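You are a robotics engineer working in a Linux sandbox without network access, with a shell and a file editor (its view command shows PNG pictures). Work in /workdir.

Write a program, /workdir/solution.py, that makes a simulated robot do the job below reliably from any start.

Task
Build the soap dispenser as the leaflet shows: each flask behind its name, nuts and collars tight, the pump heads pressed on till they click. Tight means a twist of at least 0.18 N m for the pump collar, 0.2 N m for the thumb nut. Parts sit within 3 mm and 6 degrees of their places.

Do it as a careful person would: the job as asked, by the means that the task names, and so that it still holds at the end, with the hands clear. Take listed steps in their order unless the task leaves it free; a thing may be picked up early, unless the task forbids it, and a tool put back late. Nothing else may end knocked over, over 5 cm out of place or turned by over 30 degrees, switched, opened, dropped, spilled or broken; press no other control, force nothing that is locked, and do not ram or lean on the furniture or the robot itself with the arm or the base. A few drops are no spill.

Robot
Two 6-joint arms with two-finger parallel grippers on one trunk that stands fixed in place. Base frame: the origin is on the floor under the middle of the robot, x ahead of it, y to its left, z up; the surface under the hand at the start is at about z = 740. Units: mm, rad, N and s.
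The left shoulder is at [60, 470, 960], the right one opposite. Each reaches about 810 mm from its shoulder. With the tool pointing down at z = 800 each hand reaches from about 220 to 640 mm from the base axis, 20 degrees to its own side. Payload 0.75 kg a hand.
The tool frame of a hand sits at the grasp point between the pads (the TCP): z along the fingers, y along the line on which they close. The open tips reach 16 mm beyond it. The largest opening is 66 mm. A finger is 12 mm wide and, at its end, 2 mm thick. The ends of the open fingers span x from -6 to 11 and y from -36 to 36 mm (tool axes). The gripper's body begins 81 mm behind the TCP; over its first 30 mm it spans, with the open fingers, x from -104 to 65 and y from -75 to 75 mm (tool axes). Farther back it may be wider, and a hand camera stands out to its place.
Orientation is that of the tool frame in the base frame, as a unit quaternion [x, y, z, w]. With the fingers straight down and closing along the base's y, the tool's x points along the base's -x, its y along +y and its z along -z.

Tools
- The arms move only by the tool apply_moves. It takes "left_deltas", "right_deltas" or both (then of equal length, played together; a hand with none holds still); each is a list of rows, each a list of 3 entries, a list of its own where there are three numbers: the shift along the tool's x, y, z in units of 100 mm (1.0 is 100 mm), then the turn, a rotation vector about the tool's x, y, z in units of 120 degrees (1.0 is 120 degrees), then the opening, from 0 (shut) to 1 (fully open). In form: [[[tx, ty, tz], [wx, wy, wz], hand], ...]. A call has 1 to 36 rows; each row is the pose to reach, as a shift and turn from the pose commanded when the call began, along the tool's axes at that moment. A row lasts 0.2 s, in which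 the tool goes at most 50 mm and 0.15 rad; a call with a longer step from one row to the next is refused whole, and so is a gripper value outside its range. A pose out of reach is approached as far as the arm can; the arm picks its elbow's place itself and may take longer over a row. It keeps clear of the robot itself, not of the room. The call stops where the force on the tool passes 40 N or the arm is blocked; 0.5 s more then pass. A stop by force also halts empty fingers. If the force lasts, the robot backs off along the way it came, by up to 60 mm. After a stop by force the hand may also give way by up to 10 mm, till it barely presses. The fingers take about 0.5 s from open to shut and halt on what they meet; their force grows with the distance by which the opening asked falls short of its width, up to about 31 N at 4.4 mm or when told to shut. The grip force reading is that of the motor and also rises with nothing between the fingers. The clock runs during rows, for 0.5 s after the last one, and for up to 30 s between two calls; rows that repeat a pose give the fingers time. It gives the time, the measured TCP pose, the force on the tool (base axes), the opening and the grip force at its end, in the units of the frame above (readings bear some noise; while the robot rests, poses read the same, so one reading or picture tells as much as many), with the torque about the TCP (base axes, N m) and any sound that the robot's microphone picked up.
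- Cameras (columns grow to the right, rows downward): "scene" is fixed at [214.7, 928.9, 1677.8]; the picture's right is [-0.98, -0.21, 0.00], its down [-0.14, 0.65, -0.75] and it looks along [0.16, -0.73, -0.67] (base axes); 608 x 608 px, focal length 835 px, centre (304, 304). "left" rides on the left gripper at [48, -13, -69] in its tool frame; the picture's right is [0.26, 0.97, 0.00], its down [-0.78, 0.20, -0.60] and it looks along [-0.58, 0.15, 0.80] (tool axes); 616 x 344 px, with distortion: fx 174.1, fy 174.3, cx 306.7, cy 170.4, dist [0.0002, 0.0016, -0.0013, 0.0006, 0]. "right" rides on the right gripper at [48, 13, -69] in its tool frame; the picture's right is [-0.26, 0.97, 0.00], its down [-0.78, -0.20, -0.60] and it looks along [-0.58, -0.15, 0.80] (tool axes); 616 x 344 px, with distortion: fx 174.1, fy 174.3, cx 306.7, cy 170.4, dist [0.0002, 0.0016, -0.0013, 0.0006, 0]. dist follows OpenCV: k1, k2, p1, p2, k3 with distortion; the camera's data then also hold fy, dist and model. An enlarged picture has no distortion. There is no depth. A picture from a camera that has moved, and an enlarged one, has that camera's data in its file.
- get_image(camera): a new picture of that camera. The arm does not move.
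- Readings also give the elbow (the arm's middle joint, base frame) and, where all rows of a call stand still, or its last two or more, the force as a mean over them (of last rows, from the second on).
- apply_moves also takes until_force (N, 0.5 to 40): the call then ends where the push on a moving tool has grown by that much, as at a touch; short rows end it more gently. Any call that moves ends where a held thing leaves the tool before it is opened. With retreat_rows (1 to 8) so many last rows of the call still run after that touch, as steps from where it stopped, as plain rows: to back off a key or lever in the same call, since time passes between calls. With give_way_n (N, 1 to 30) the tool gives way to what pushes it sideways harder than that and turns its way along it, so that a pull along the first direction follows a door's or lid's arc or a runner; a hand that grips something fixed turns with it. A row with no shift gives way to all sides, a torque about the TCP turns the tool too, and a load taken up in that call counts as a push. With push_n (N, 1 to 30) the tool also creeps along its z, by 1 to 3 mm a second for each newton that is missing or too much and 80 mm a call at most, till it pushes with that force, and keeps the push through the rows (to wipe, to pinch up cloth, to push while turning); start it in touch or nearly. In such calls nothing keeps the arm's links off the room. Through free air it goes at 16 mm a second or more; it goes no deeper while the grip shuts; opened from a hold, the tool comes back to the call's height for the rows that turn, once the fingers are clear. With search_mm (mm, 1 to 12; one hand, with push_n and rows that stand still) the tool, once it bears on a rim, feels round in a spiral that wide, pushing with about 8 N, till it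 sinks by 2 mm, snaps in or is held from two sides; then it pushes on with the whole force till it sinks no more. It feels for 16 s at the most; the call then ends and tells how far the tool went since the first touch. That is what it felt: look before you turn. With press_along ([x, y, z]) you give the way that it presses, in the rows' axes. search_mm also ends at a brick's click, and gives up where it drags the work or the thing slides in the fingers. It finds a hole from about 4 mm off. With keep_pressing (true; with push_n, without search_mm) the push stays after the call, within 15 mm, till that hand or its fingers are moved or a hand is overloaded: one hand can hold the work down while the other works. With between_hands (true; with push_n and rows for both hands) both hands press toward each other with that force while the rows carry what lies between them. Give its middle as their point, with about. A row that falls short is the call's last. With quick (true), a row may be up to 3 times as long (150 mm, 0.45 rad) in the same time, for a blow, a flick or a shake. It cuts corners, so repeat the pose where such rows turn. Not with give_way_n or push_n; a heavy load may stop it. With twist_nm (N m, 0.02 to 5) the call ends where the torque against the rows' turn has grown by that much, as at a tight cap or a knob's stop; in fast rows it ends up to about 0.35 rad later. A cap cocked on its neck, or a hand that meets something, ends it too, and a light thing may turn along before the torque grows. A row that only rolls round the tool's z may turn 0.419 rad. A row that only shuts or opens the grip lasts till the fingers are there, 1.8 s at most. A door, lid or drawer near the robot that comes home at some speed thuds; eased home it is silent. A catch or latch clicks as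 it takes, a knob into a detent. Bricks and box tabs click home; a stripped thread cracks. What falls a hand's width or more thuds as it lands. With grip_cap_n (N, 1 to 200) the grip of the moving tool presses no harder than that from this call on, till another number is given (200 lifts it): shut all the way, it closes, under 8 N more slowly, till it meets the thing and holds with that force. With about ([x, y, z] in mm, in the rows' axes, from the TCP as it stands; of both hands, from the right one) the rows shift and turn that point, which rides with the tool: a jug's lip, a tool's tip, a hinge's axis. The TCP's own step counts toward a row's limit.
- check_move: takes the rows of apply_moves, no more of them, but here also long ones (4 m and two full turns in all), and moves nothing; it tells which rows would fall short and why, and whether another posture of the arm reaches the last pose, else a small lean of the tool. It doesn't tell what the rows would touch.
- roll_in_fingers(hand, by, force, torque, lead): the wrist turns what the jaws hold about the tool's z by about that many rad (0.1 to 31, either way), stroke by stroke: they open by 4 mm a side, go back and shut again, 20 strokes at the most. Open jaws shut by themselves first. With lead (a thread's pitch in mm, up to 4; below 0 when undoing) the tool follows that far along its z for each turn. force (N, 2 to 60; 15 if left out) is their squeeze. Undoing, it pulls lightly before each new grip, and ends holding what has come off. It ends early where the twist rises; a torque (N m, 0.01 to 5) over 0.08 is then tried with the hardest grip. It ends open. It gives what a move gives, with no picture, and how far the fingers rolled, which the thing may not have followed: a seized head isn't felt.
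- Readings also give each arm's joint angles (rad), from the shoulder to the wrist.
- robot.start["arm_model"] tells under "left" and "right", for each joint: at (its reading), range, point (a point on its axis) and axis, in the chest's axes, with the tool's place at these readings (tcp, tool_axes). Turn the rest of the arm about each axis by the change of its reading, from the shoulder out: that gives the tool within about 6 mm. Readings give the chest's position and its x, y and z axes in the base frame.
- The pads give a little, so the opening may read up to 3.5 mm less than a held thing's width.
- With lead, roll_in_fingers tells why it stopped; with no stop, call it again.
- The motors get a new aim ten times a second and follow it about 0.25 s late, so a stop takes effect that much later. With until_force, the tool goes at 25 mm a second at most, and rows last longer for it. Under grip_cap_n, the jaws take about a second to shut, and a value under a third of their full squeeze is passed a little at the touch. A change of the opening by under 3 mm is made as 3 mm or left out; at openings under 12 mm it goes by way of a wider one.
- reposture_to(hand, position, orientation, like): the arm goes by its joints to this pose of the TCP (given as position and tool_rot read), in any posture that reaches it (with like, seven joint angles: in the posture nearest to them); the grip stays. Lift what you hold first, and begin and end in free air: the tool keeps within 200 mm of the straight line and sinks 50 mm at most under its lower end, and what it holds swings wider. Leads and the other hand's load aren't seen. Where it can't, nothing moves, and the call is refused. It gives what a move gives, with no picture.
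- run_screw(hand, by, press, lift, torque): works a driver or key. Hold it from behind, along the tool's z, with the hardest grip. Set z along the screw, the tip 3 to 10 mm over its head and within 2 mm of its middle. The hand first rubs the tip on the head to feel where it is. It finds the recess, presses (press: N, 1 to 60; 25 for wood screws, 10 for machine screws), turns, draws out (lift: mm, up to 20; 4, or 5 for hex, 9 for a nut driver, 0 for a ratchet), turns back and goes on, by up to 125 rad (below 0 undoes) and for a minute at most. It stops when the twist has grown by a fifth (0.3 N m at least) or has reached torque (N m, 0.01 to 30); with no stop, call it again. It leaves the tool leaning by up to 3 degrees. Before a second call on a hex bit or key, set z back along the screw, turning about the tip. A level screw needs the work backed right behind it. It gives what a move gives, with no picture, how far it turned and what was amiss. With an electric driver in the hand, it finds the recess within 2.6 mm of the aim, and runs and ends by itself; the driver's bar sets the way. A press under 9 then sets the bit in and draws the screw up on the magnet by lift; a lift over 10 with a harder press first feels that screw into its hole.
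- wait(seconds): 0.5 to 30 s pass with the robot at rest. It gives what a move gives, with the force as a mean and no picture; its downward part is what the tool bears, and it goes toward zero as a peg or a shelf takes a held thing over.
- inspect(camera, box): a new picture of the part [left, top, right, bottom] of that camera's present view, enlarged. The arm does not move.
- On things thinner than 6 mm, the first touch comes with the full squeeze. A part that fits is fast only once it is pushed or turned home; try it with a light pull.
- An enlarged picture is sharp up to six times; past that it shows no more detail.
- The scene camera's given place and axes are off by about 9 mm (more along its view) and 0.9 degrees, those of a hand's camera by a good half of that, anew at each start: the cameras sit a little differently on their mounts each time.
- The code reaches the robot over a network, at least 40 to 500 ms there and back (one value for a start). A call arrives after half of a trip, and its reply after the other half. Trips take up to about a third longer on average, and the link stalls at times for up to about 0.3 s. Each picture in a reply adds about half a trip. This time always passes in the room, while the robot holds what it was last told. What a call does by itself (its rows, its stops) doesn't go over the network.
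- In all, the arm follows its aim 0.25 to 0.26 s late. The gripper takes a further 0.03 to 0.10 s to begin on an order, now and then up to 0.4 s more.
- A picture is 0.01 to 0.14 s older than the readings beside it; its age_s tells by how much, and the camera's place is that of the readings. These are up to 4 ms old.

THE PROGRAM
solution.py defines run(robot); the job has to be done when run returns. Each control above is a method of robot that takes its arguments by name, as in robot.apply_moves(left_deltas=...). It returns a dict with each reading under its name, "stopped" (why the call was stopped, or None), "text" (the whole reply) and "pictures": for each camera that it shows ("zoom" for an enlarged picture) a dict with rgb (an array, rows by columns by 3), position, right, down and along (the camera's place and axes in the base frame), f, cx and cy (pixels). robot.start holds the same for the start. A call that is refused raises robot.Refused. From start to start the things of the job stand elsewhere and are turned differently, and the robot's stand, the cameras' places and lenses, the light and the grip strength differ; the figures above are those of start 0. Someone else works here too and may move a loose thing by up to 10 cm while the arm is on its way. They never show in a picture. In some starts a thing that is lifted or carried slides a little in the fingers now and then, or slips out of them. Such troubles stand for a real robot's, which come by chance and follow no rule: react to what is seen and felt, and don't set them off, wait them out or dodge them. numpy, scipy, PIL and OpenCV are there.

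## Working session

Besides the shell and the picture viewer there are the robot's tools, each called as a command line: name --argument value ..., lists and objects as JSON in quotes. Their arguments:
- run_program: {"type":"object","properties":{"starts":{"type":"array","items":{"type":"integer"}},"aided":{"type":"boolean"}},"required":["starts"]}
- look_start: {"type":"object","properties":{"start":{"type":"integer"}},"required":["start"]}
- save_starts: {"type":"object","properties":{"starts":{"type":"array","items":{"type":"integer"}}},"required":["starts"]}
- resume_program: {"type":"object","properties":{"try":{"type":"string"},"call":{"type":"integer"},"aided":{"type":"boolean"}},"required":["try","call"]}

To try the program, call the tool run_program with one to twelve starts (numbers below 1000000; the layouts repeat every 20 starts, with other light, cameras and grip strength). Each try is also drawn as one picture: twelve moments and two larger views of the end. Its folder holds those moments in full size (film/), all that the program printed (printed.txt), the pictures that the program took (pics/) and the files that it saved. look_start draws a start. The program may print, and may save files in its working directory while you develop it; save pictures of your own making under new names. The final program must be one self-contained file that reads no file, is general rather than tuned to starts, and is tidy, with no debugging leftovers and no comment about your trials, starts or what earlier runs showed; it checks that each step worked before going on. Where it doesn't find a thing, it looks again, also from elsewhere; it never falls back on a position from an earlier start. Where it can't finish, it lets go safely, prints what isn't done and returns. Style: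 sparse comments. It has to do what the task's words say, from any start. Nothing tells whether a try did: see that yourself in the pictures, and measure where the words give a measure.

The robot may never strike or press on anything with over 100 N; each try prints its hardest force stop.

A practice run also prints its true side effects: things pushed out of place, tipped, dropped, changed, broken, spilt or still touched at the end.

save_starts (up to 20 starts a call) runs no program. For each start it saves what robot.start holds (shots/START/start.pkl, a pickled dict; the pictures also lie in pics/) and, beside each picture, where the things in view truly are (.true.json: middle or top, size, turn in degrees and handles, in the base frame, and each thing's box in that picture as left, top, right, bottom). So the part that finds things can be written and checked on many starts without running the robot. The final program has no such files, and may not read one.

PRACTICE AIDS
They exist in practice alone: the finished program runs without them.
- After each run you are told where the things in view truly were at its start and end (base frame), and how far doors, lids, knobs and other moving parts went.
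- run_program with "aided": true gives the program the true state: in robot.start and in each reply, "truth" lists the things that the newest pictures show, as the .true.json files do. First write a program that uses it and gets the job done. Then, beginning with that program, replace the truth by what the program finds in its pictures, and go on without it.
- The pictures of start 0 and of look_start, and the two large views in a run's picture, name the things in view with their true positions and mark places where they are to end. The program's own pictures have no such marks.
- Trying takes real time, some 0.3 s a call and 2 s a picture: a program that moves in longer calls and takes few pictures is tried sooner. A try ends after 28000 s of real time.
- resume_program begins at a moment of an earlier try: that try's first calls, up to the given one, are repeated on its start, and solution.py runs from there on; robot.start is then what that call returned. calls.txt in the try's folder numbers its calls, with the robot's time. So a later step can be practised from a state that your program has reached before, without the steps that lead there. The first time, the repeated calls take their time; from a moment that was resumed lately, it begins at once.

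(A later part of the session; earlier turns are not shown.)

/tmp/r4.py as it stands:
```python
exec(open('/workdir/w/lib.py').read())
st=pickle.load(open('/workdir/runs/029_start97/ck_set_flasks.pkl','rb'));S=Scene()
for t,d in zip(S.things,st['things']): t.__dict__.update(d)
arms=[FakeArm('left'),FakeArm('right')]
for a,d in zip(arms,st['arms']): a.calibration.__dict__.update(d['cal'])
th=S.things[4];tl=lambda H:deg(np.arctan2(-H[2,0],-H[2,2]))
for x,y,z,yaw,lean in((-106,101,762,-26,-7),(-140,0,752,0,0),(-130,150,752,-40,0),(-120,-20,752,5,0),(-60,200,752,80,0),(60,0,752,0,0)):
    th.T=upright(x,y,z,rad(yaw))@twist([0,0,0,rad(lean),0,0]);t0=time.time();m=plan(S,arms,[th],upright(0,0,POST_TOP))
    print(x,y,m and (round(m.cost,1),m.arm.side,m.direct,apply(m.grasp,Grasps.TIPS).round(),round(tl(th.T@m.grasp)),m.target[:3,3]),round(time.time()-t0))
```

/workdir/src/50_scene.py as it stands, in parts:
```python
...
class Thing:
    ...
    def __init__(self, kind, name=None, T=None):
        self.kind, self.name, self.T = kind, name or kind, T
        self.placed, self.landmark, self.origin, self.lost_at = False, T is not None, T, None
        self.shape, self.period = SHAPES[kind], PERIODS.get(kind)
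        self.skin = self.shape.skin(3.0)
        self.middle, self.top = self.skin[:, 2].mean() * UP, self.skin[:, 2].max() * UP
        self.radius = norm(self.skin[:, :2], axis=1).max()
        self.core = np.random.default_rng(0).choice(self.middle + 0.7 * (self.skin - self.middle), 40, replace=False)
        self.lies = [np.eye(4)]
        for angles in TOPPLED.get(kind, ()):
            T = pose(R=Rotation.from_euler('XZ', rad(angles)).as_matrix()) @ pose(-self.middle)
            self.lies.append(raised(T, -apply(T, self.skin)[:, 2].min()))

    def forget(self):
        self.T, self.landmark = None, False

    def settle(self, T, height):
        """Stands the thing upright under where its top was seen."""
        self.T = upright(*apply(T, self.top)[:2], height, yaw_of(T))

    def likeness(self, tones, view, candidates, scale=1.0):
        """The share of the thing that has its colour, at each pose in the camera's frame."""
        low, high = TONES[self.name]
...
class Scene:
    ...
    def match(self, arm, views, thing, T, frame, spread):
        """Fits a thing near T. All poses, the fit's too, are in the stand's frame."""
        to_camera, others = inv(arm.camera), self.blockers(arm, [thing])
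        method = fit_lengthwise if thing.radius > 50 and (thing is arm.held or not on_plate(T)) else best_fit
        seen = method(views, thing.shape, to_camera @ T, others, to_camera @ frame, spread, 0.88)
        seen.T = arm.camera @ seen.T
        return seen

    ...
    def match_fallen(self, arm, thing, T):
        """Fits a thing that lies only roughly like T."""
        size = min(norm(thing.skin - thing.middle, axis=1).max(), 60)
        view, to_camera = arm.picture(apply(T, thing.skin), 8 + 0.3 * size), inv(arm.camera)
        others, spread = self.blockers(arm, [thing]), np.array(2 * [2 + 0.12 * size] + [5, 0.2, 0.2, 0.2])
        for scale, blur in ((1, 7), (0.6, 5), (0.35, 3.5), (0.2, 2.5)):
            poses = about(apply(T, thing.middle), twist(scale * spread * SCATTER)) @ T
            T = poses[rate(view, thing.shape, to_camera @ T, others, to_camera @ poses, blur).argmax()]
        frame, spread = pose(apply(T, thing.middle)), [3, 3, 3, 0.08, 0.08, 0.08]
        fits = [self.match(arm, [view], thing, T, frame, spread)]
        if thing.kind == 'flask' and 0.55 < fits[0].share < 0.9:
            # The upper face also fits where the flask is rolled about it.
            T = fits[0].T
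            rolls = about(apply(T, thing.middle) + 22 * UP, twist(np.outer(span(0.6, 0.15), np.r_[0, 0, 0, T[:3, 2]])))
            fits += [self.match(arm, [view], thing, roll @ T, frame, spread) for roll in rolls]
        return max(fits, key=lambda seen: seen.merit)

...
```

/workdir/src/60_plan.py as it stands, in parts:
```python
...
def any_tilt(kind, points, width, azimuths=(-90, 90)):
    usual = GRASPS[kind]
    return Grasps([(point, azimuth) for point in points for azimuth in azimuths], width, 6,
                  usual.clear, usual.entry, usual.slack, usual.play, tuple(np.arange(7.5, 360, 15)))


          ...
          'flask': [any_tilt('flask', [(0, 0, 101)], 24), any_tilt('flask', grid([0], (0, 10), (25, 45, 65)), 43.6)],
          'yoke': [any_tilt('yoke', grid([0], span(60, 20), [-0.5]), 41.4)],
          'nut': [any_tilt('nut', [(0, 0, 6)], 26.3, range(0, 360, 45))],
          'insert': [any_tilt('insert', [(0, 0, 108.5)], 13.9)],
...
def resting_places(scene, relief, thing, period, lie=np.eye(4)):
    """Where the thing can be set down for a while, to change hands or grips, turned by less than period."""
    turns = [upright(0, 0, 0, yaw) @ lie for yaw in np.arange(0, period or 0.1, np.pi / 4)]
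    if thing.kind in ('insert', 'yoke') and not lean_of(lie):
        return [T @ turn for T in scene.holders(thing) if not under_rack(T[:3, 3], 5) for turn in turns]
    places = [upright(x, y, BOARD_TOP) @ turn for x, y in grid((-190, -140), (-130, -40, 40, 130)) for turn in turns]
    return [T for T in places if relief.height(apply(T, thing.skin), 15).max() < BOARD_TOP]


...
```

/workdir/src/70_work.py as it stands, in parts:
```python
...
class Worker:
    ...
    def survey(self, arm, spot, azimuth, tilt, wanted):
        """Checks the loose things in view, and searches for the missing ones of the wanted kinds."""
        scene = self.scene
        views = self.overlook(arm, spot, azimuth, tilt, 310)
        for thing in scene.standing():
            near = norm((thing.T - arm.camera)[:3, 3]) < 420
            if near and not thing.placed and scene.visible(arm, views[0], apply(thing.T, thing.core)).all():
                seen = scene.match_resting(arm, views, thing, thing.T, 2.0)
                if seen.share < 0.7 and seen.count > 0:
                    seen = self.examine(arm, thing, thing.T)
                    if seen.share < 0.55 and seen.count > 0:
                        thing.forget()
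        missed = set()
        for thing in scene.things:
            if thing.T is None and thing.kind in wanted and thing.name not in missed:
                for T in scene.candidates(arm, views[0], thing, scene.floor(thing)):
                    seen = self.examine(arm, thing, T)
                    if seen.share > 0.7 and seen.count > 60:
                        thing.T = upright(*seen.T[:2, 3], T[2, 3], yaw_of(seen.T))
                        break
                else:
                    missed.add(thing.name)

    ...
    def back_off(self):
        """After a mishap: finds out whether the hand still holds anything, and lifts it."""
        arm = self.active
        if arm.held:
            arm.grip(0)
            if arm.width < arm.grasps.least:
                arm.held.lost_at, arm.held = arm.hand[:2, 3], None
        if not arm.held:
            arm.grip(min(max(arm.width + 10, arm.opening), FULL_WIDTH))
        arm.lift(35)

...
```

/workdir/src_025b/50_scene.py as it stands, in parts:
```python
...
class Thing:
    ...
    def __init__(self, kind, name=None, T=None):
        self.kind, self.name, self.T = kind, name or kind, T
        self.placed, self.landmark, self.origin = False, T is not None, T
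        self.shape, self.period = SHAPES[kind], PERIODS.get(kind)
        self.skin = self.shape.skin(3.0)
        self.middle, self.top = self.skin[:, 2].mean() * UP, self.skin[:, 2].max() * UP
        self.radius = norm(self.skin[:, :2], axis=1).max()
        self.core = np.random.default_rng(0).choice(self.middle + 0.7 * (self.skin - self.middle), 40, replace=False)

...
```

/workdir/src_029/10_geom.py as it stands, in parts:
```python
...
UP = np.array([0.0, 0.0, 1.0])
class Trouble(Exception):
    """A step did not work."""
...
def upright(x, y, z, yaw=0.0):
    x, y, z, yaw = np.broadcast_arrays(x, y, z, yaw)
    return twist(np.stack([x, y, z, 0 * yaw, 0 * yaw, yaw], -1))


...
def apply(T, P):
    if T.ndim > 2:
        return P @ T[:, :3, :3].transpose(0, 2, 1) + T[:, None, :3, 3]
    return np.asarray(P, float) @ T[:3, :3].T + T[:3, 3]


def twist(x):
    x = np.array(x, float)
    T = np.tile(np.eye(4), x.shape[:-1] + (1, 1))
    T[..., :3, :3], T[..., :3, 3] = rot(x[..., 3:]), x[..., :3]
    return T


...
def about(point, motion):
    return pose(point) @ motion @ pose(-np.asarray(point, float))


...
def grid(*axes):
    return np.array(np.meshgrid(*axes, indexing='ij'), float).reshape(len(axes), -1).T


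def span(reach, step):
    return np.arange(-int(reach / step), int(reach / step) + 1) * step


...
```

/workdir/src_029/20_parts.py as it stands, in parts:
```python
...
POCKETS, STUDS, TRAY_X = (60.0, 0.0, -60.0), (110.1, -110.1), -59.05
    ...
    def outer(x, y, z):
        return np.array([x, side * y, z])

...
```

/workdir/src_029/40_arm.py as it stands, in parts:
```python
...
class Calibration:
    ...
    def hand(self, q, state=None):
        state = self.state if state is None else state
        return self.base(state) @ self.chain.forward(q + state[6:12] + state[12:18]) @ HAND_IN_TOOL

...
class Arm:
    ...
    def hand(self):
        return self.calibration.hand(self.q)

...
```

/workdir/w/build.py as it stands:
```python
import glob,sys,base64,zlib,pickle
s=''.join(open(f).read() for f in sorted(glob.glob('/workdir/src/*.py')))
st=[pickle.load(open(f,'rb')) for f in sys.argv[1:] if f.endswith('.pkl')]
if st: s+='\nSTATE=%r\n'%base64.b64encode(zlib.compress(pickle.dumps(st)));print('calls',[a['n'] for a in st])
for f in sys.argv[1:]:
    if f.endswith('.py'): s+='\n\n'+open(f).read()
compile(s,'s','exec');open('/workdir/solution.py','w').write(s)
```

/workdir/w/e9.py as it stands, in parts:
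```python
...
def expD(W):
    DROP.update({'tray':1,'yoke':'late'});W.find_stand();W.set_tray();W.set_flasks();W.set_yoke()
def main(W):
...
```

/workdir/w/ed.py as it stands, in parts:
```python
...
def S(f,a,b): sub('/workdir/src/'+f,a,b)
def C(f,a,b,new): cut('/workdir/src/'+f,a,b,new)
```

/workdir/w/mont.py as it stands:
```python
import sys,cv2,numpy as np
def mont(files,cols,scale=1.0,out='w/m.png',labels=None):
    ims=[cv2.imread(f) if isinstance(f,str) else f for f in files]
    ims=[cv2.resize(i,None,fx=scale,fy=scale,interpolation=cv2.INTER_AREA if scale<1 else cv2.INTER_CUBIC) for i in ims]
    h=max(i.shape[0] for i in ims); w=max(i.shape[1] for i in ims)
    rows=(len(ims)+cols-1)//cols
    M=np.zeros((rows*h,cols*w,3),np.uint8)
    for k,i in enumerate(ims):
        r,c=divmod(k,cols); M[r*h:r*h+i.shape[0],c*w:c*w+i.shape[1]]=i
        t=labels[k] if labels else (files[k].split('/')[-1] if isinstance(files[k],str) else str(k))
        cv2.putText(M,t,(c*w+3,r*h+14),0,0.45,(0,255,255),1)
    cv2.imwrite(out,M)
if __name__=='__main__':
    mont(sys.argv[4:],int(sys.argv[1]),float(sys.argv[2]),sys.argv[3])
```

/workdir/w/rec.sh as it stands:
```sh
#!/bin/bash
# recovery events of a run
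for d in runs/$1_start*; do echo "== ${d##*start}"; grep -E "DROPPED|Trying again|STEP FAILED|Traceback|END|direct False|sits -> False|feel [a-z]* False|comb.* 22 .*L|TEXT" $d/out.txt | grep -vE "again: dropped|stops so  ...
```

```bash
cd /workdir && cat > /tmp/p1.py <<'EOF'
exec(open('/workdir/w/ed.py').read())
S('60_plan.py',"""    turns = [upright(0, 0, 0, yaw) @ lie for yaw in np.arange(0, period or 0.1, np.pi / 4)]
""","""    step = np.pi if thing.kind == 'yoke' else np.pi / 4
    turns = [upright(0, 0, 0, yaw) @ lie for yaw in np.arange(0, period or 0.1, step)]
""")
S('60_plan.py',"""          'yoke': [any_tilt('yoke', grid([0], span(60, 20), [-0.5]), 41.4)],
""","""          'yoke': [any_tilt('yoke', grid([0], span(60, 20), [-0.5]), 41.4),
                   any_tilt('yoke', grid((-16.4, 16.4), POCKETS, [-0.5]), 8.6)],
""")
S('70_work.py',"""                    if seen.share > 0.7 and seen.count > 60:
                        thing.T = upright(""","""                    if seen.share > (0.8 if thing.kind == 'yoke' else 0.7) and seen.count > 60:
                        thing.T = upright(""")
C('50_scene.py',"        if thing.kind == 'flask' and 0.55 < fits[0].share < 0.9:","        return max(fits, key=lambda seen: seen.merit)","""        if thing.kind in ('flask', 'yoke') and 0.55 < fits[0].share < 0.9:
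            # The upper face of a long thing also fits where the thing is rolled about it.
            T = fits[0].T
            axis, face = (T[:3, 2], 22 * UP) if thing.kind == 'flask' else (T[:3, 1], 0)
            rolls = about(apply(T, thing.middle) + face, twist(np.outer(span(0.6, 0.15), np.r_[0, 0, 0, axis])))
            fits += [self.match(arm, [view], thing, roll @ T, frame, spread) for roll in rolls]
""")
S('50_scene.py',"""        self.placed, self.landmark, self.origin, self.lost_at = False, T is not None, T, None
""","""        self.placed, self.landmark, self.origin = False, T is not None, T
        self.missed, self.lost_at = False, None
""")
S('50_scene.py',"""        self.T, self.landmark = None, False

""","""        self.T, self.landmark = None, False

    def miss(self):
        \"\"\"Forgets a thing that could not be taken; from the second time on it is sought as if it had fallen.\"\"\"
        self.missed, self.lost_at = True, self.T[:2, 3] if self.missed else None
        self.forget()

""")
S('70_work.py',"""                thing.forget()
                raise Trouble(f'the {thing.name} is not where it was')""","""                thing.miss()
                raise Trouble(f'the {thing.name} is not where it was')""")
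S('70_work.py',"""                arm.held.lost_at, arm.held = arm.hand[:2, 3], None""","""                arm.held.missed, arm.held.lost_at, arm.held = True, arm.hand[:2, 3], None""")
S('80_job.py',"""                        thing.forget()
                    raise""","""                        thing.miss()
                    raise""")
EOF
python3 /tmp/p1.py && python3 w/build.py && sed -i 's/^for x,y,z,yaw,lean in(.*/for x,y,z,yaw,lean in((-112,14,752,0,0),(-130,2,752,0,0),(-127,5,752,3,0),(-106,101,762,-26,-7),(-150,5,752,3,0)):/' /tmp/r4.py && python3 /tmp/r4.py; ls runs/030_start59/ | grep comb | head -5; ls runs/030_start58 | grep comb
```

```text
-112 14 (np.float64(9.4), 'left', False, array([-16.,   0.,  -0.]), 7, array([-205.3,    0. ,  764. ])) 1
-130 2 (np.float64(9.4), 'left', False, array([-16.,   0.,  -0.]), 7, array([-205.3,    0. ,  764. ])) 1
-127 5 (np.float64(9.4), 'left', False, array([-16.,   0.,  -0.]), 7, array([-205.3,    0. ,  764. ])) 1
-106 101 (np.float64(3.4), 'left', False, array([-16.,   0.,  -0.]), 0, array([-205.3,    0. ,  764. ])) 1
-150 5 (np.float64(10.7), 'left', True, array([ 0.,  0., -0.]), 44, array([  0. ,   0. , 854.1])) 0
o0058_7_comb.jpg
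o0065_8_comb.jpg
o0262_2_comb.jpg
o0277_3_comb.jpg
o0284_4_comb.jpg
o0058_7_comb.jpg
o0065_8_comb.jpg
o0262_2_comb.jpg
o0269_3_comb.jpg
o0348_6_comb.jpg
o0355_7_comb.jpg
```

```bash
cd /workdir && sed -i "s/DROP.update({'tray':1,'yoke':'late'})/DROP.update({'yoke':'late'})/" w/e9.py && echo "EXP='D'" > w/xb.py; python3 w/build.py w/dv.py w/e9.py w/xb.py
```

```text
(no output)
```

run_program --starts '[56,57,58,59,60,61,62,63]'

```text
start 56: the program ran to its end; ended at 1739 s after 739 calls; force stops 0; side effects: none; picture: runs/031_start56/film.png
truly, at the start (base frame, mm): shampoo flask middle [444.0, 199.0, 809.0], turned 55.0 degrees; pump insert middle [528.0, -177.0, 821.0], turned -89.0 degrees; body wash flask middle [514.0, 263.0, 809.0], turned -88.0 degrees; pump insert middle [529.0, -232.0, 821.0], turned -89.0 degrees; lotion flask middle [423.0, 301.0, 809.0], turned -82.0 degrees; pump insert middle [530.0, -287.0, 821.0], turned -89.0 degrees; locking yoke middle [284.0, 8.0, 766.0], turned -89.0 degrees; drip tray middle [319.0, 249.0, 761.0], turned -89.0 degrees; pump collar middle [442.0, -169.0, 760.0], turned -89.0 degrees; pump head middle [362.0, -170.0, 763.0], turned -89.0 degrees; pump collar middle [441.0, -248.0, 760.0], turned -177.0 degrees; pump head middle [363.0, -233.0, 763.0], turned -89.0 degrees; pump collar middle [445.0, -295.0, 760.0], turned -89.0 degrees; pump head middle [364.0, -296.0, 763.0], turned -89.0 degrees; thumb nut middle [288.0, -192.0, 758.0], turned -89.0 degrees; thumb nut middle [289.0, -262.0, 758.0], turned -89.0 degrees
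truly, at the end (base frame, mm): shampoo flask middle [487.0, 71.0, 821.0], turned -89.0 degrees; pump insert middle [528.0, -177.0, 821.0], turned -89.0 degrees; body wash flask middle [489.0, 12.0, 821.0], turned -89.0 degrees; pump insert middle [529.0, -232.0, 821.0], turned -89.0 degrees; lotion flask middle [490.0, -48.0, 821.0], turned 91.0 degrees; pump insert middle [530.0, -287.0, 821.0], turned -89.0 degrees; locking yoke middle [395.0, -11.0, 770.0], turned -87.0 degrees; drip tray middle [430.0, 12.0, 773.0], turned 92.0 degrees; pump collar middle [442.0, -169.0, 760.0], turned -89.0 degrees; pump head middle [362.0, -170.0, 763.0], turned -89.0 degrees; pump collar middle [441.0, -248.0, 760.0], turned -177.0 degrees; pump head middle [363.0, -233.0, 763.0], turned -89.0 degrees; pump collar middle [445.0, -295.0, 760.0], turned -89.0 degrees; pump head middle [364.0, -296.0, 763.0], turned -89.0 degrees; thumb nut middle [288.0, -192.0, 758.0], turned -89.0 degrees; thumb nut middle [289.0, -262.0, 758.0], turned -89.0 degrees

start 57: the program ran to its end; ended at 1099 s after 578 calls; force stops 0; side effects: none; picture: runs/031_start57/film.png
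truly, at the start (base frame, mm): shampoo flask middle [491.0, 218.0, 809.0], turned -93.0 degrees; pump insert middle [598.0, -169.0, 821.0], turned -88.0 degrees; body wash flask middle [580.0, 271.0, 809.0], turned -87.0 degrees; pump insert middle [600.0, -224.0, 821.0], turned -88.0 degrees; lotion flask middle [489.0, 308.0, 809.0], turned -81.0 degrees; pump insert middle [602.0, -279.0, 821.0], turned -88.0 degrees; locking yoke middle [353.0, 14.0, 766.0], turned -88.0 degrees; drip tray middle [414.0, 195.0, 761.0], turned 89.0 degrees; pump collar middle [513.0, -161.0, 760.0], turned -88.0 degrees; pump head middle [446.0, -161.0, 763.0], turned -34.0 degrees; pump collar middle [515.0, -224.0, 760.0], turned -88.0 degrees; pump head middle [434.0, -227.0, 763.0], turned -88.0 degrees; pump collar middle [517.0, -287.0, 760.0], turned -88.0 degrees; pump head middle [436.0, -290.0, 763.0], turned -88.0 degrees; thumb nut middle [359.0, -186.0, 758.0], turned -88.0 degrees; thumb nut middle [370.0, -275.0, 758.0], turned 167.0 degrees
truly, at the end (base frame, mm): shampoo flask middle [556.0, 80.0, 821.0], turned 2.0 degrees; pump insert middle [598.0, -169.0, 821.0], turned -88.0 degrees; body wash flask middle [558.0, 19.0, 821.0], turned -88.0 degrees; pump insert middle [600.0, -224.0, 821.0], turned -88.0 degrees; lotion flask middle [560.0, -40.0, 821.0], turned 1.0 degrees; pump insert middle [602.0, -279.0, 821.0], turned -88.0 degrees; locking yoke middle [558.0, 20.0, 857.0], turned -88.0 degrees; drip tray middle [500.0, 18.0, 773.0], turned -88.0 degrees; pump collar middle [513.0, -161.0, 760.0], turned -88.0 degrees; pump head middle [446.0, -161.0, 763.0], turned -34.0 degrees; pump collar middle [515.0, -224.0, 760.0], turned -88.0 degrees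; pump head middle [434.0, -227.0, 763.0], turned -88.0 degrees; pump collar middle [517.0, -287.0, 760.0], turned -88.0 degrees; pump head middle [436.0, -290.0, 763.0], turned -88.0 degrees; thumb nut middle [359.0, -186.0, 758.0], turned -88.0 degrees; thumb nut middle [370.0, -275.0, 758.0], turned 167.0 degrees

start 58: the program ran to its end; ended at 547 s after 388 calls; force stops 0; side effects: none; picture: runs/031_start58/film.png
truly, at the start (base frame, mm): shampoo flask middle [484.0, 257.0, 809.0], turned -100.0 degrees; pump insert middle [545.0, -139.0, 821.0], turned -95.0 degrees; body wash flask middle [588.0, 289.0, 809.0], turned 172.0 degrees; pump insert middle [540.0, -194.0, 821.0], turned -95.0 degrees; lotion flask middle [507.0, 331.0, 809.0], turned 13.0 degrees; pump insert middle [536.0, -249.0, 821.0], turned -95.0 degrees; locking yoke middle [322.0, 70.0, 766.0], turned -95.0 degrees; drip tray middle [413.0, 240.0, 761.0], turned -93.0 degrees; pump collar middle [461.0, -122.0, 760.0], turned -95.0 degrees; pump head middle [381.0, -115.0, 763.0], turned -95.0 degrees; pump collar middle [456.0, -185.0, 760.0], turned -95.0 degrees; pump head middle [375.0, -178.0, 763.0], turned -95.0 degrees; pump collar middle [450.0, -248.0, 760.0], turned -95.0 degrees; pump head middle [397.0, -242.0, 763.0], turned 7.0 degrees; thumb nut middle [305.0, -129.0, 758.0], turned -95.0 degrees; thumb nut middle [305.0, -210.0, 758.0], turned 101.0 degrees
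truly, at the end (base frame, mm): shampoo flask middle [532.0, 112.0, 821.0], turned -5.0 degrees; pump insert middle [545.0, -139.0, 821.0], turned -95.0 degrees; body wash flask middle [527.0, 52.0, 821.0], turned 175.0 degrees; pump insert middle [540.0, -194.0, 821.0], turned -95.0 degrees; lotion flask middle [522.0, -8.0, 821.0], turned 85.0 degrees; pump insert middle [536.0, -249.0, 821.0], turned -95.0 degrees; locking yoke middle [526.0, 52.0, 857.0], turned 85.0 degrees; drip tray middle [467.0, 59.0, 773.0], turned 86.0 degrees; pump collar middle [461.0, -122.0, 760.0], turned -95.0 degrees; pump head middle [381.0, -115.0, 763.0], turned -95.0 degrees; pump collar middle [456.0, -185.0, 760.0], turned -95.0 degrees; pump head middle [375.0, -178.0, 763.0], turned -95.0 degrees; pump collar middle [450.0, -248.0, 760.0], turned -95.0 degrees; pump head middle [397.0, -242.0, 763.0], turned 7.0 degrees; thumb nut middle [305.0, -129.0, 758.0], turned -95.0 degrees; thumb nut middle [305.0, -210.0, 758.0], turned 101.0 degrees

start 59: the program ran to its end; ended at 1645 s after 762 calls; force stops 0; side effects: none; picture: runs/031_start59/film.png
truly, at the start (base frame, mm): shampoo flask middle [501.0, 321.0, 809.0], turned -92.0 degrees; pump insert middle [614.0, -64.0, 821.0], turned -87.0 degrees; body wash flask middle [588.0, 375.0, 809.0], turned -86.0 degrees; pump insert middle [617.0, -119.0, 821.0], turned -87.0 degrees; lotion flask middle [496.0, 411.0, 809.0], turned -80.0 degrees; pump insert middle [620.0, -174.0, 821.0], turned -87.0 degrees; locking yoke middle [365.0, 114.0, 766.0], turned -87.0 degrees; drip tray middle [358.0, 356.0, 761.0], turned 77.0 degrees; pump collar middle [529.0, -58.0, 760.0], turned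 -87.0 degrees; pump head middle [448.0, -62.0, 763.0], turned -87.0 degrees; pump collar middle [532.0, -121.0, 760.0], turned -87.0 degrees; pump head middle [451.0, -125.0, 763.0], turned -87.0 degrees; pump collar middle [535.0, -184.0, 760.0], turned -87.0 degrees; pump head middle [449.0, -188.0, 763.0], turned 70.0 degrees; thumb nut middle [375.0, -86.0, 758.0], turned -87.0 degrees; thumb nut middle [378.0, -156.0, 758.0], turned -87.0 degrees
truly, at the end (base frame, mm): shampoo flask middle [568.0, 184.0, 821.0], turned 3.0 degrees; pump insert middle [614.0, -64.0, 821.0], turned -87.0 degrees; body wash flask middle [570.0, 123.0, 821.0], turned -87.0 degrees; pump insert middle [617.0, -119.0, 821.0], turned -87.0 degrees; lotion flask middle [573.0, 64.0, 821.0], turned 93.0 degrees; pump insert middle [620.0, -174.0, 821.0], turned -87.0 degrees; locking yoke middle [569.0, 124.0, 857.0], turned -87.0 degrees; drip tray middle [511.0, 122.0, 773.0], turned 94.0 degrees; pump collar middle [529.0, -58.0, 760.0], turned -87.0 degrees; pump head middle [448.0, -62.0, 763.0], turned -87.0 degrees; pump collar middle [532.0, -121.0, 760.0], turned -87.0 degrees; pump head middle [451.0, -125.0, 763.0], turned -87.0 degrees; pump collar middle [535.0, -184.0, 760.0], turned -87.0 degrees; pump head middle [449.0, -188.0, 763.0], turned 70.0 degrees; thumb nut middle [375.0, -86.0, 758.0], turned -87.0 degrees; thumb nut middle [378.0, -156.0, 758.0], turned -87.0 degrees

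start 60: the program ran to its end; ended at 1453 s after 621 calls; force stops 0; side effects: none; picture: runs/031_start60/film.png
truly, at the start (base frame, mm): shampoo flask middle [415.0, 245.0, 809.0], turned -93.0 degrees; pump insert middle [525.0, -141.0, 821.0], turned -88.0 degrees; body wash flask middle [503.0, 299.0, 809.0], turned -87.0 degrees; pump insert middle [527.0, -196.0, 821.0], turned -88.0 degrees; lotion flask middle [400.0, 317.0, 809.0], turned -16.0 degrees; pump insert middle [529.0, -251.0, 821.0], turned -88.0 degrees; locking yoke middle [278.0, 40.0, 766.0], turned -88.0 degrees; drip tray middle [309.0, 281.0, 761.0], turned -88.0 degrees; pump collar middle [440.0, -134.0, 760.0], turned -88.0 degrees; pump head middle [359.0, -137.0, 763.0], turned -88.0 degrees; pump collar middle [442.0, -197.0, 760.0], turned -88.0 degrees; pump head middle [361.0, -200.0, 763.0], turned -88.0 degrees; pump collar middle [444.0, -260.0, 760.0], turned -88.0 degrees; pump head middle [364.0, -263.0, 763.0], turned -88.0 degrees; thumb nut middle [286.0, -160.0, 758.0], turned -88.0 degrees; thumb nut middle [288.0, -230.0, 758.0], turned -88.0 degrees
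truly, at the end (base frame, mm): shampoo flask middle [481.0, 107.0, 821.0], turned 93.0 degrees; pump insert middle [525.0, -141.0, 821.0], turned -88.0 degrees; body wash flask middle [483.0, 47.0, 821.0], turned -87.0 degrees; lotion flask middle [484.0, -12.0, 821.0], turned 93.0 degrees; locking yoke middle [433.0, 56.0, 784.0], turned 91.0 degrees; drip tray middle [424.0, 46.0, 773.0], turned -88.0 degrees; pump collar middle [440.0, -134.0, 760.0], turned -88.0 degrees; pump head middle [359.0, -137.0, 763.0], turned -88.0 degrees; pump collar middle [442.0, -197.0, 760.0], turned -88.0 degrees; pump head middle [361.0, -200.0, 763.0], turned -88.0 degrees; pump collar middle [445.0, -260.0, 760.0], turned -88.0 degrees; pump head middle [364.0, -263.0, 763.0], turned -88.0 degrees; thumb nut middle [288.0, -230.0, 758.0], turned -88.0 degrees

start 61: the program ran to its end; ended at 1733 s after 627 calls; force stops 0; side effects: none; picture: runs/031_start61/film.png
truly, at the start (base frame, mm): shampoo flask middle [497.0, 306.0, 809.0], turned -96.0 degrees; pump insert middle [584.0, -85.0, 821.0], turned -91.0 degrees; body wash flask middle [588.0, 355.0, 809.0], turned -90.0 degrees; pump insert middle [583.0, -140.0, 821.0], turned -91.0 degrees; lotion flask middle [499.0, 396.0, 809.0], turned -84.0 degrees; pump insert middle [582.0, -195.0, 821.0], turned -91.0 degrees; locking yoke middle [348.0, 109.0, 766.0], turned -91.0 degrees; drip tray middle [365.0, 331.0, 761.0], turned 44.0 degrees; pump collar middle [499.0, -74.0, 760.0], turned -91.0 degrees; pump head middle [419.0, -72.0, 763.0], turned -91.0 degrees; pump collar middle [498.0, -137.0, 760.0], turned -91.0 degrees; pump head middle [417.0, -135.0, 763.0], turned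 -91.0 degrees; pump collar middle [497.0, -200.0, 760.0], turned -91.0 degrees; pump head middle [416.0, -198.0, 763.0], turned -91.0 degrees; thumb nut middle [324.0, -86.0, 758.0], turned -178.0 degrees; thumb nut middle [342.0, -160.0, 758.0], turned -91.0 degrees
truly, at the end (base frame, mm): shampoo flask middle [555.0, 165.0, 821.0], turned 0.0 degrees; pump insert middle [584.0, -85.0, 821.0], turned -91.0 degrees; body wash flask middle [553.0, 105.0, 821.0], turned -92.0 degrees; pump insert middle [583.0, -140.0, 821.0], turned -91.0 degrees; lotion flask middle [552.0, 45.0, 821.0], turned -1.0 degrees; pump insert middle [582.0, -195.0, 821.0], turned -91.0 degrees; locking yoke middle [502.0, 114.0, 784.0], turned 89.0 degrees; drip tray middle [493.0, 107.0, 773.0], turned 89.0 degrees; pump collar middle [499.0, -74.0, 760.0], turned -91.0 degrees; pump head middle [419.0, -72.0, 763.0], turned -91.0 degrees; pump collar middle [498.0, -137.0, 760.0], turned -91.0 degrees; pump head middle [417.0, -135.0, 763.0], turned -91.0 degrees; pump collar middle [497.0, -200.0, 760.0], turned -91.0 degrees; pump head middle [416.0, -198.0, 763.0], turned -91.0 degrees; thumb nut middle [324.0, -86.0, 758.0], turned -178.0 degrees; thumb nut middle [343.0, -160.0, 758.0], turned -91.0 degrees

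start 62: the program ran to its end; ended at 555 s after 366 calls; force stops 0; side effects: none; picture: runs/031_start62/film.png
truly, at the start (base frame, mm): shampoo flask middle [496.0, 226.0, 809.0], turned -97.0 degrees; pump insert middle [574.0, -168.0, 821.0], turned -92.0 degrees; body wash flask middle [588.0, 272.0, 809.0], turned -91.0 degrees; pump insert middle [572.0, -223.0, 821.0], turned -92.0 degrees; lotion flask middle [500.0, 316.0, 809.0], turned -85.0 degrees; pump insert middle [569.0, -278.0, 821.0], turned -92.0 degrees; locking yoke middle [342.0, 32.0, 766.0], turned -92.0 degrees; drip tray middle [393.0, 270.0, 761.0], turned -92.0 degrees; pump collar middle [489.0, -154.0, 760.0], turned -92.0 degrees; pump head middle [409.0, -151.0, 763.0], turned -92.0 degrees; pump collar middle [487.0, -217.0, 760.0], turned -92.0 degrees; pump head middle [406.0, -214.0, 763.0], turned -92.0 degrees; pump collar middle [472.0, -277.0, 760.0], turned -13.0 degrees; pump head middle [403.0, -277.0, 763.0], turned -92.0 degrees; thumb nut middle [334.0, -167.0, 758.0], turned -92.0 degrees; thumb nut middle [333.0, -256.0, 758.0], turned 45.0 degrees
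truly, at the end (base frame, mm): shampoo flask middle [549.0, 83.0, 821.0], turned 178.0 degrees; pump insert middle [574.0, -168.0, 821.0], turned -92.0 degrees; body wash flask middle [548.0, 23.0, 821.0], turned 178.0 degrees; pump insert middle [572.0, -223.0, 821.0], turned -92.0 degrees; lotion flask middle [544.0, -36.0, 821.0], turned 177.0 degrees; pump insert middle [569.0, -278.0, 821.0], turned -92.0 degrees; locking yoke middle [547.0, 22.0, 857.0], turned -93.0 degrees; drip tray middle [488.0, 27.0, 773.0], turned -92.0 degrees; pump collar middle [490.0, -154.0, 760.0], turned -92.0 degrees; pump head middle [409.0, -151.0, 763.0], turned -92.0 degrees; pump collar middle [487.0, -217.0, 760.0], turned -92.0 degrees; pump head middle [406.0, -214.0, 763.0], turned -92.0 degrees; pump collar middle [472.0, -277.0, 760.0], turned -13.0 degrees; pump head middle [403.0, -277.0, 763.0], turned -92.0 degrees; thumb nut middle [334.0, -168.0, 758.0], turned -92.0 degrees; thumb nut middle [333.0, -257.0, 758.0], turned 45.0 degrees

start 63: the program ran to its end; ended at 639 s after 377 calls; force stops 0; side effects: none; picture: runs/031_start63/film.png
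truly, at the start (base frame, mm): shampoo flask middle [492.0, 290.0, 809.0], turned -54.0 degrees; pump insert middle [571.0, -89.0, 821.0], turned -89.0 degrees; body wash flask middle [562.0, 351.0, 809.0], turned -88.0 degrees; pump insert middle [572.0, -144.0, 821.0], turned -89.0 degrees; lotion flask middle [465.0, 371.0, 809.0], turned 136.0 degrees; pump insert middle [572.0, -199.0, 821.0], turned -89.0 degrees; locking yoke middle [329.0, 98.0, 766.0], turned -89.0 degrees; drip tray middle [328.0, 323.0, 761.0], turned -53.0 degrees; pump collar middle [490.0, -68.0, 760.0], turned 23.0 degrees; pump head middle [419.0, -80.0, 763.0], turned -62.0 degrees; pump collar middle [487.0, -143.0, 760.0], turned -89.0 degrees; pump head middle [429.0, -142.0, 763.0], turned -157.0 degrees; pump collar middle [487.0, -206.0, 760.0], turned -89.0 degrees; pump head middle [427.0, -218.0, 763.0], turned -26.0 degrees; thumb nut middle [339.0, -93.0, 758.0], turned 34.0 degrees; thumb nut middle [351.0, -167.0, 758.0], turned -175.0 degrees
truly, at the end (base frame, mm): shampoo flask middle [534.0, 160.0, 821.0], turned -180.0 degrees; pump insert middle [571.0, -89.0, 821.0], turned -89.0 degrees; body wash flask middle [535.0, 100.0, 821.0], turned -88.0 degrees; pump insert middle [572.0, -144.0, 821.0], turned -89.0 degrees; lotion flask middle [536.0, 40.0, 821.0], turned 1.0 degrees; pump insert middle [572.0, -199.0, 821.0], turned -89.0 degrees; locking yoke middle [482.0, 126.0, 784.0], turned 87.0 degrees; drip tray middle [475.0, 101.0, 773.0], turned 90.0 degrees; pump collar middle [490.0, -68.0, 760.0], turned 23.0 degrees; pump head middle [419.0, -80.0, 763.0], turned -62.0 degrees; pump collar middle [487.0, -143.0, 760.0], turned -89.0 degrees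; pump head middle [429.0, -142.0, 763.0], turned -157.0 degrees; pump collar middle [487.0, -206.0, 760.0], turned -89.0 degrees; pump head middle [427.0, -218.0, 763.0], turned -26.0 degrees; thumb nut middle [339.0, -93.0, 758.0], turned 34.0 degrees; thumb nut middle [351.0, -167.0, 758.0], turned -175.0 degrees
```

```bash
cd /workdir; w/rec.sh 031 110 22 | grep -v "feel nut"
```

```text
== 56
[246s] DROPPED yoke -72 -17 910.0
[802s] comb 0.95/103 87 -200 748 L9
[962s] Trying again: no yoke was found
[1331s] comb 0.65/264 -241 -131 766 L12
[1389s] Trying again: no yoke was found
[1739s] Traceback (most recent call last):
[1739s] END real 3577 moves 591 pics 874
== 57
[253s] DROPPED yoke -57 -9 906.9
[286s] comb 0.99/672 -55 -10 784 L0
[286s] yoke right cost 17  tilt 52 az 89 at -55 -10 782.0
[349s] DROPPED yoke -13 -1 910.0
[404s] comb 0.71/447 -262 -60 749 L54
[445s] comb 0.73/468 -259 -45 749 L27
[537s] comb 0.70/463 -255 99 741 L27
[1001s] comb 1.00/667 -103 -0 764 L27
[1001s] yoke right cost 10  tilt 8 az 90 at -101 -0 761.8
[1042s] sits -> False yoke 5 -2 0 -0 0 0.4
[1099s] END real 2345 moves 667 pics 432
== 58
[286s] DROPPED yoke -16 7 920.2
[333s] comb 1.00/620 -59 4 784 L0
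[333s] yoke left cost 9  tilt 23 az -86 at -59 4 782.1
[377s] sits -> False yoke 5 -4 0 -0 0 0.5
[405s] DROPPED yoke -44 26 911.5
[452s] comb 0.99/661 -51 31 784 L0
[452s] yoke left cost 8  tilt -7 az 90 at -51 31 781.9
[547s] END real 1096 moves 625 pics 160
== 59
[54s]    stopped in row 6 (left hand): the held thing left the tool; the commanded pose is now the measured on
[54s]  left arm was stopped: stopped in row 6 (left hand): the held thing left the tool; the commanded pose is
[71s] comb 0.95/483 -206 294 760 L1
[89s]    stopped in row 1 (left hand): the held thing left the tool; the commanded pose is now the measured on
[89s]  left arm was stopped: stopped in row 1 (left hand): the held thing left the tool; the commanded pose is
[106s] comb 0.95/485 -206 295 759 L1
[304s] DROPPED yoke -87 25 908.4
[356s] comb 0.88/570 -133 23 754 L0
[404s] DROPPED yoke -52 1 906.4
[456s] comb 0.72/479 -260 -77 746 L26
[485s] comb 0.70/444 -261 -30 749 L54
[565s] comb 0.70/449 -254 70 741 L28
[587s] comb 0.73/456 -256 59 747 L28
[717s] comb 0.98/92 94 -203 747 L22
[1082s] comb 0.71/436 -255 66 742 L27
[1228s] comb 0.70/452 -257 -89 742 L26
[1267s] comb 0.70/442 -262 -76 750 L54
[1300s] Trying again: no yoke was found
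[1539s] comb 0.99/571 -53 0 783 L0
[1539s] yoke right cost 17  tilt 53 az 88 at -53 0 781.1
[1645s] END real 3439 moves 826 pics 717
== 60
[280s] DROPPED yoke -54 8 910.8
[327s] comb 0.99/657 -49 9 784 L0
[327s] Trying again: no hand can take the yoke
[366s] comb 0.99/652 -49 9 784 L0
[366s] Trying again: no hand can take the yoke
[480s] comb 1.00/667 -49 10 784 L0
[480s] Trying again: no hand can take the yoke
[585s] comb 1.00/670 -50 10 783 L0
[585s] Trying again: no hand can take the yoke
[637s] comb 0.99/648 -49 9 784 L0
[637s] Trying again: no hand can take the yoke
[682s] comb 0.99/644 -49 9 784 L0
[682s] Trying again: no hand can take the yoke
[729s] comb 0.99/661 -49 9 784 L0
[729s] Trying again: no hand can take the yoke
[1205s] comb 0.70/224 -46 -1 774 L32
[1403s] comb 0.99/649 -49 9 784 L1
[1403s] Trying again: no hand can take the yoke
[1441s] comb 0.99/661 -49 9 784 L0
[1441s] Trying again: no hand can take the yoke
[1441s] STEP FAILED the yoke did not go into its place
[1453s] END real 2954 moves 569 pics 658
== 61
[287s] DROPPED yoke -50 8 913.7
[328s] comb 0.99/671 -51 7 784 L0
[328s] Trying again: no hand can take the yoke
[378s] comb 0.99/679 -51 7 784 L0
[378s] Trying again: no hand can take the yoke
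[430s] comb 0.99/676 -51 7 784 L0
[430s] Trying again: no hand can take the yoke
[487s] comb 0.69/426 -260 -76 748 L52
[525s] comb 0.69/448 -256 -92 742 L27
[646s] comb 0.70/439 -258 69 749 L49
[772s] comb 0.98/96 91 -171 743 L3
[779s] comb 1.00/116 96 -208 749 L32
[1095s] comb 0.99/120 88 -176 747 L11
[1103s] comb 1.00/112 86 -167 746 L6
[1160s] comb 0.70/452 -256 50 743 L26
[1309s] comb 0.99/681 -51 7 784 L0
[1309s] Trying again: no hand can take the yoke
[1346s] comb 0.99/681 -51 7 784 L0
[1346s] Trying again: no hand can take the yoke
[1395s] comb 0.99/680 -51 7 784 L0
[1395s] Trying again: no hand can take the yoke
[1438s] comb 0.99/684 -51 7 784 L0
== 62
[306s] DROPPED yoke -62 -6 907.6
[339s] comb 0.99/641 -69 -5 783 L0
[339s] yoke left cost 14  tilt 53 az -85 at -69 -5 781.3
[411s] DROPPED yoke -19 29 909.0
[445s] comb 1.00/649 -68 30 784 L0
[445s] yoke left cost 9  tilt 23 az -85 at -68 30 781.5
[555s] END real 1040 moves 654 pics 163
== 63
[292s] DROPPED yoke -49 21 909.9
[329s] comb 1.00/662 -52 26 784 L0
[329s] Trying again: no hand can take the yoke
[361s] comb 1.00/661 -52 26 784 L0
[361s] Trying again: no hand can take the yoke
[393s] comb 0.99/656 -52 26 784 L0
[393s] Trying again: no hand can take the yoke
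[426s] comb 0.99/649 -52 26 784 L0
[426s] Trying again: no hand can take the yoke
[459s] comb 1.00/658 -52 26 784 L0
[459s] Trying again: no hand can take the yoke
[496s] comb 0.99/665 -52 26 784 L0
[496s] Trying again: no hand can take the yoke
[542s] comb 1.00/652 -52 26 784 L0
[542s] Trying again: no hand can take the yoke
[581s] comb 0.99/654 -52 26 784 L0
[581s] Trying again: no hand can take the yoke
[627s] comb 0.99/656 -52 26 784 L0
[627s] Trying again: no hand can take the yoke
[627s] STEP FAILED the yoke did not go into its place
[639s] END real 1352 moves 443 pics 292
```

```bash
cd /workdir && grep -n -A12 "DROPPED" runs/031_start56/out.txt | cut -c1-120 | head -20; grep -n -A8 "DROPPED yoke -13" runs/031_start57/out.txt | cut -c1-120; grep -n -A8 "DROPPED yoke -52" runs/031_start59/out.txt | cut -c1-120; ls runs/031_start56/pics | wc -l; ls runs/031_start56/pics | tail -3; cat w/lib.py
```

```text
134:[230 246s] DROPPED TEXT yoke -72.9 -17.3 910.0
135-[230 246s] Trying again: dropped
136-[230 246s] back_off 
137-[237 258s]   sight right True B 0.75/309 -1.2 0.5 -0.0 | -0.0 0.1 -0.1 
138-[237 258s]   sight right True SL 0.63/379 1.5 0.0 0.1 | 0.0 -0.0 -0.2 | slid 1.3 -0.3 -0.1
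139-[241 258s] comb yoke right -150.0 -30.0 760.0 200 0.66/378 -259.4 117.3 749.4 L2
140-[244 305s]   sight right True B 0.76/387 2.0 0.5 0.1 | 0.2 0.0 -0.0 
141-[244 305s]   sight right True S 0.67/122 -0.5 0.4 0.0 | 0.0 0.0 0.0 | slid 0.9 0.1 -0.1
142-[248 305s] comb yoke right -259.4 117.3 749.4 22 
143-[252 329s]   sight left True B 0.95/324 -1.9 0.3 0.5 | -0.0 0.2 0.0 
144-[252 329s]   sight left True SL 0.67/392 1.0 -0.7 0.0 | -0.0 -0.0 0.0 | slid 1.9 -0.5 -0.1
145-[256 329s] comb yoke left -150.0 30.0 760.0 200 0.68/417 -259.2 -111.3 751.2 L1 | 0.67/396 -259.1 -121.0 750.8 L7
146-[259 376s]   sight left True B 0.73/358 -0.1 -0.6 -0.3 | -0.1 -0.0 -0.1 
1004
798_zoom.png
799_zoom.json
799_zoom.png
# dev helpers on top of the program's sources
import sys,pickle,time,glob,os,json
sys.path.insert(0,'/workdir/w')
for f in sorted(glob.glob('/workdir/src/*.py')): exec(compile(open(f).read(),f,'exec'))
from mont import mont
np.set_printoptions(precision=2,suppress=True,linewidth=200)
def draw(view,items,others=(),gain=0.7):
    im=(255*(view.rgb[:,:,::-1]/255.)**gain).astype('uint8').copy()
    for k,(s,T) in enumerate(items):
        P,D,n=seen_edges(s,T,[(a,b,-.25) for a,b in items if a is not s or b is not T]+list(others))
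        keep,uv,nn=view.outline(apply(T,P),D@T[:3,:3].T,n,4)
        for u,v in np.round(uv).astype(int): im[v,u]=(0,0,255);im[v,u+1]=(0,0,255)
    return im
def truth0(start):
    T={}
    for c in ['scene','left','right']:
        for t in json.load(open(f'/workdir/shots/{start%20}/pics/000_{c}.true.json'))['things']: T[(t['name'],tuple(t['centre']))]=t
    return list(T.values())
KIND={'locking yoke':'yoke','thumb nut':'nut','pump collar':'collar','pump head':'head','pump insert':'insert','drip tray':'tray'}
def board0(tr):
    y=[a for a in tr if a['name']=='locking yoke'][0]
    R=rot_z(rad(y['yaw']+90));return pose(np.array(y['centre'])*[1,1,0]+R@[205.3,0,0],R)
def parts0(tr,B):
    return [(KIND.get(t['name'],'flask'),inv(B)@upright(t['centre'][0],t['centre'][1],t['foot_top_z'][0],rad(t['yaw']+90))@pose([10.6*(t['name']=='pump head'),0,0])) for t in tr]
def plot(series,title='',size=(300,240),lines=False,lim=None):
    W,H=size;im=np.full((H,W,3),255,np.uint8);X=np.concatenate([s[0] for s in series]);Y=np.concatenate([s[1] for s in series])
    x0,x1,y0,y1=lim or (X.min(),X.max()+1e-9,Y.min(),Y.max()+1e-9)
    px=lambda x,y:(int(8+(x-x0)/(x1-x0)*(W-16)),int(H-16-(y-y0)/(y1-y0)*(H-34)))
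    cv2.line(im,px(x0,0),px(x1,0),(200,200,200));cv2.line(im,px(0,y0),px(0,y1),(200,200,200))
    for (x,y),c in zip(series,[(200,0,0),(0,0,220),(0,150,0),(150,0,150),(0,150,200),(0,0,0)]*3):
        P=[px(a,b) for a,b in zip(x,y)]
        for p in P: cv2.circle(im,p,2,c,-1)
        if lines: cv2.polylines(im,[np.array(P)],False,c)
    cv2.putText(im,f'{title} y {y0:.2f}..{y1:.2f}',(20,12),0,.42,(0,0,0));cv2.putText(im,f'x {x0:.2f}..{x1:.2f}',(20,H-3),0,.42,(0,0,0));cv2.rectangle(im,(0,0),(W-1,H-1),(0,0,0));return im
class FakeArm:
    def __init__(s,side):
        s.side=side;s.chain=Chain(side);s.calibration=Calibration(s.chain,pose((520,40,0)));s.held=None
    hand=Arm.hand;camera=Arm.camera
    def load(s,r): s.q=r['q'];s.width=r['width'];s.mount=r['mount'];V=[View(p) for p in r['pics']];s.whole=V[0];return V
def named0(start):
    tr=truth0(start);B=board0(tr)
    return [(t['name'],k,T) for t,(k,T) in zip(tr,parts0(tr,B))]
def surveys():
    for run in sorted(glob.glob('/workdir/runs/01[23]_*')):
        yield int(run.split('start')[1]),pickle.load(open(run+'/log.pkl','rb'))
```

```bash
cd /workdir && ls runs/031_start56/pics | sed -n '150,175p' | tr '\n' ' '; sed -n 228,245p runs/031_start56/calls.txt | cut -c1-150; cat w/mont.py | head -20
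```

```text
233_zoom.png 234_zoom.json 234_zoom.png 235_zoom.json 235_zoom.png 236_zoom.json 236_zoom.png 237_zoom.json 237_zoom.png 238_zoom.json 238_zoom.png 240_zoom.json 240_zoom.png 241_zoom.json 241_zoom.png 242_zoom.json 242_zoom.png 245_zoom.json 245_zoom.png 246_zoom.json 246_zoom.png 248_zoom.json 248_zoom.png 250_zoom.json 250_zoom.png 265_zoom.json 228 243.2 s apply_moves
229 245.0 s apply_moves
230 246.1 s apply_moves
231 247.3 s apply_moves
232 248.9 s apply_moves
233 250.3 s apply_moves
234 254.4 s apply_moves
235 258.0 s apply_moves
236 258.1 s inspect
237 258.2 s inspect
238 272.5 s inspect
239 274.1 s inspect
240 283.8 s inspect
241 293.8 s inspect
242 305.0 s apply_moves
243 305.1 s inspect
244 305.2 s inspect
245 307.0 s inspect
import sys,cv2,numpy as np
def mont(files,cols,scale=1.0,out='w/m.png',labels=None):
    ims=[cv2.imread(f) if isinstance(f,str) else f for f in files]
    ims=[cv2.resize(i,None,fx=scale,fy=scale,interpolation=cv2.INTER_AREA if scale<1 else cv2.INTER_CUBIC) for i in ims]
    h=max(i.shape[0] for i in ims); w=max(i.shape[1] for i in ims)
    rows=(len(ims)+cols-1)//cols
    M=np.zeros((rows*h,cols*w,3),np.uint8)
    for k,i in enumerate(ims):
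        r,c=divmod(k,cols); M[r*h:r*h+i.shape[0],c*w:c*w+i.shape[1]]=i
        t=labels[k] if labels else (files[k].split('/')[-1] if isinstance(files[k],str) else str(k))
        cv2.putText(M,t,(c*w+3,r*h+14),0,0.45,(0,255,255),1)
    cv2.imwrite(out,M)
if __name__=='__main__':
    mont(sys.argv[4:],int(sys.argv[1]),float(sys.argv[2]),sys.argv[3])
```

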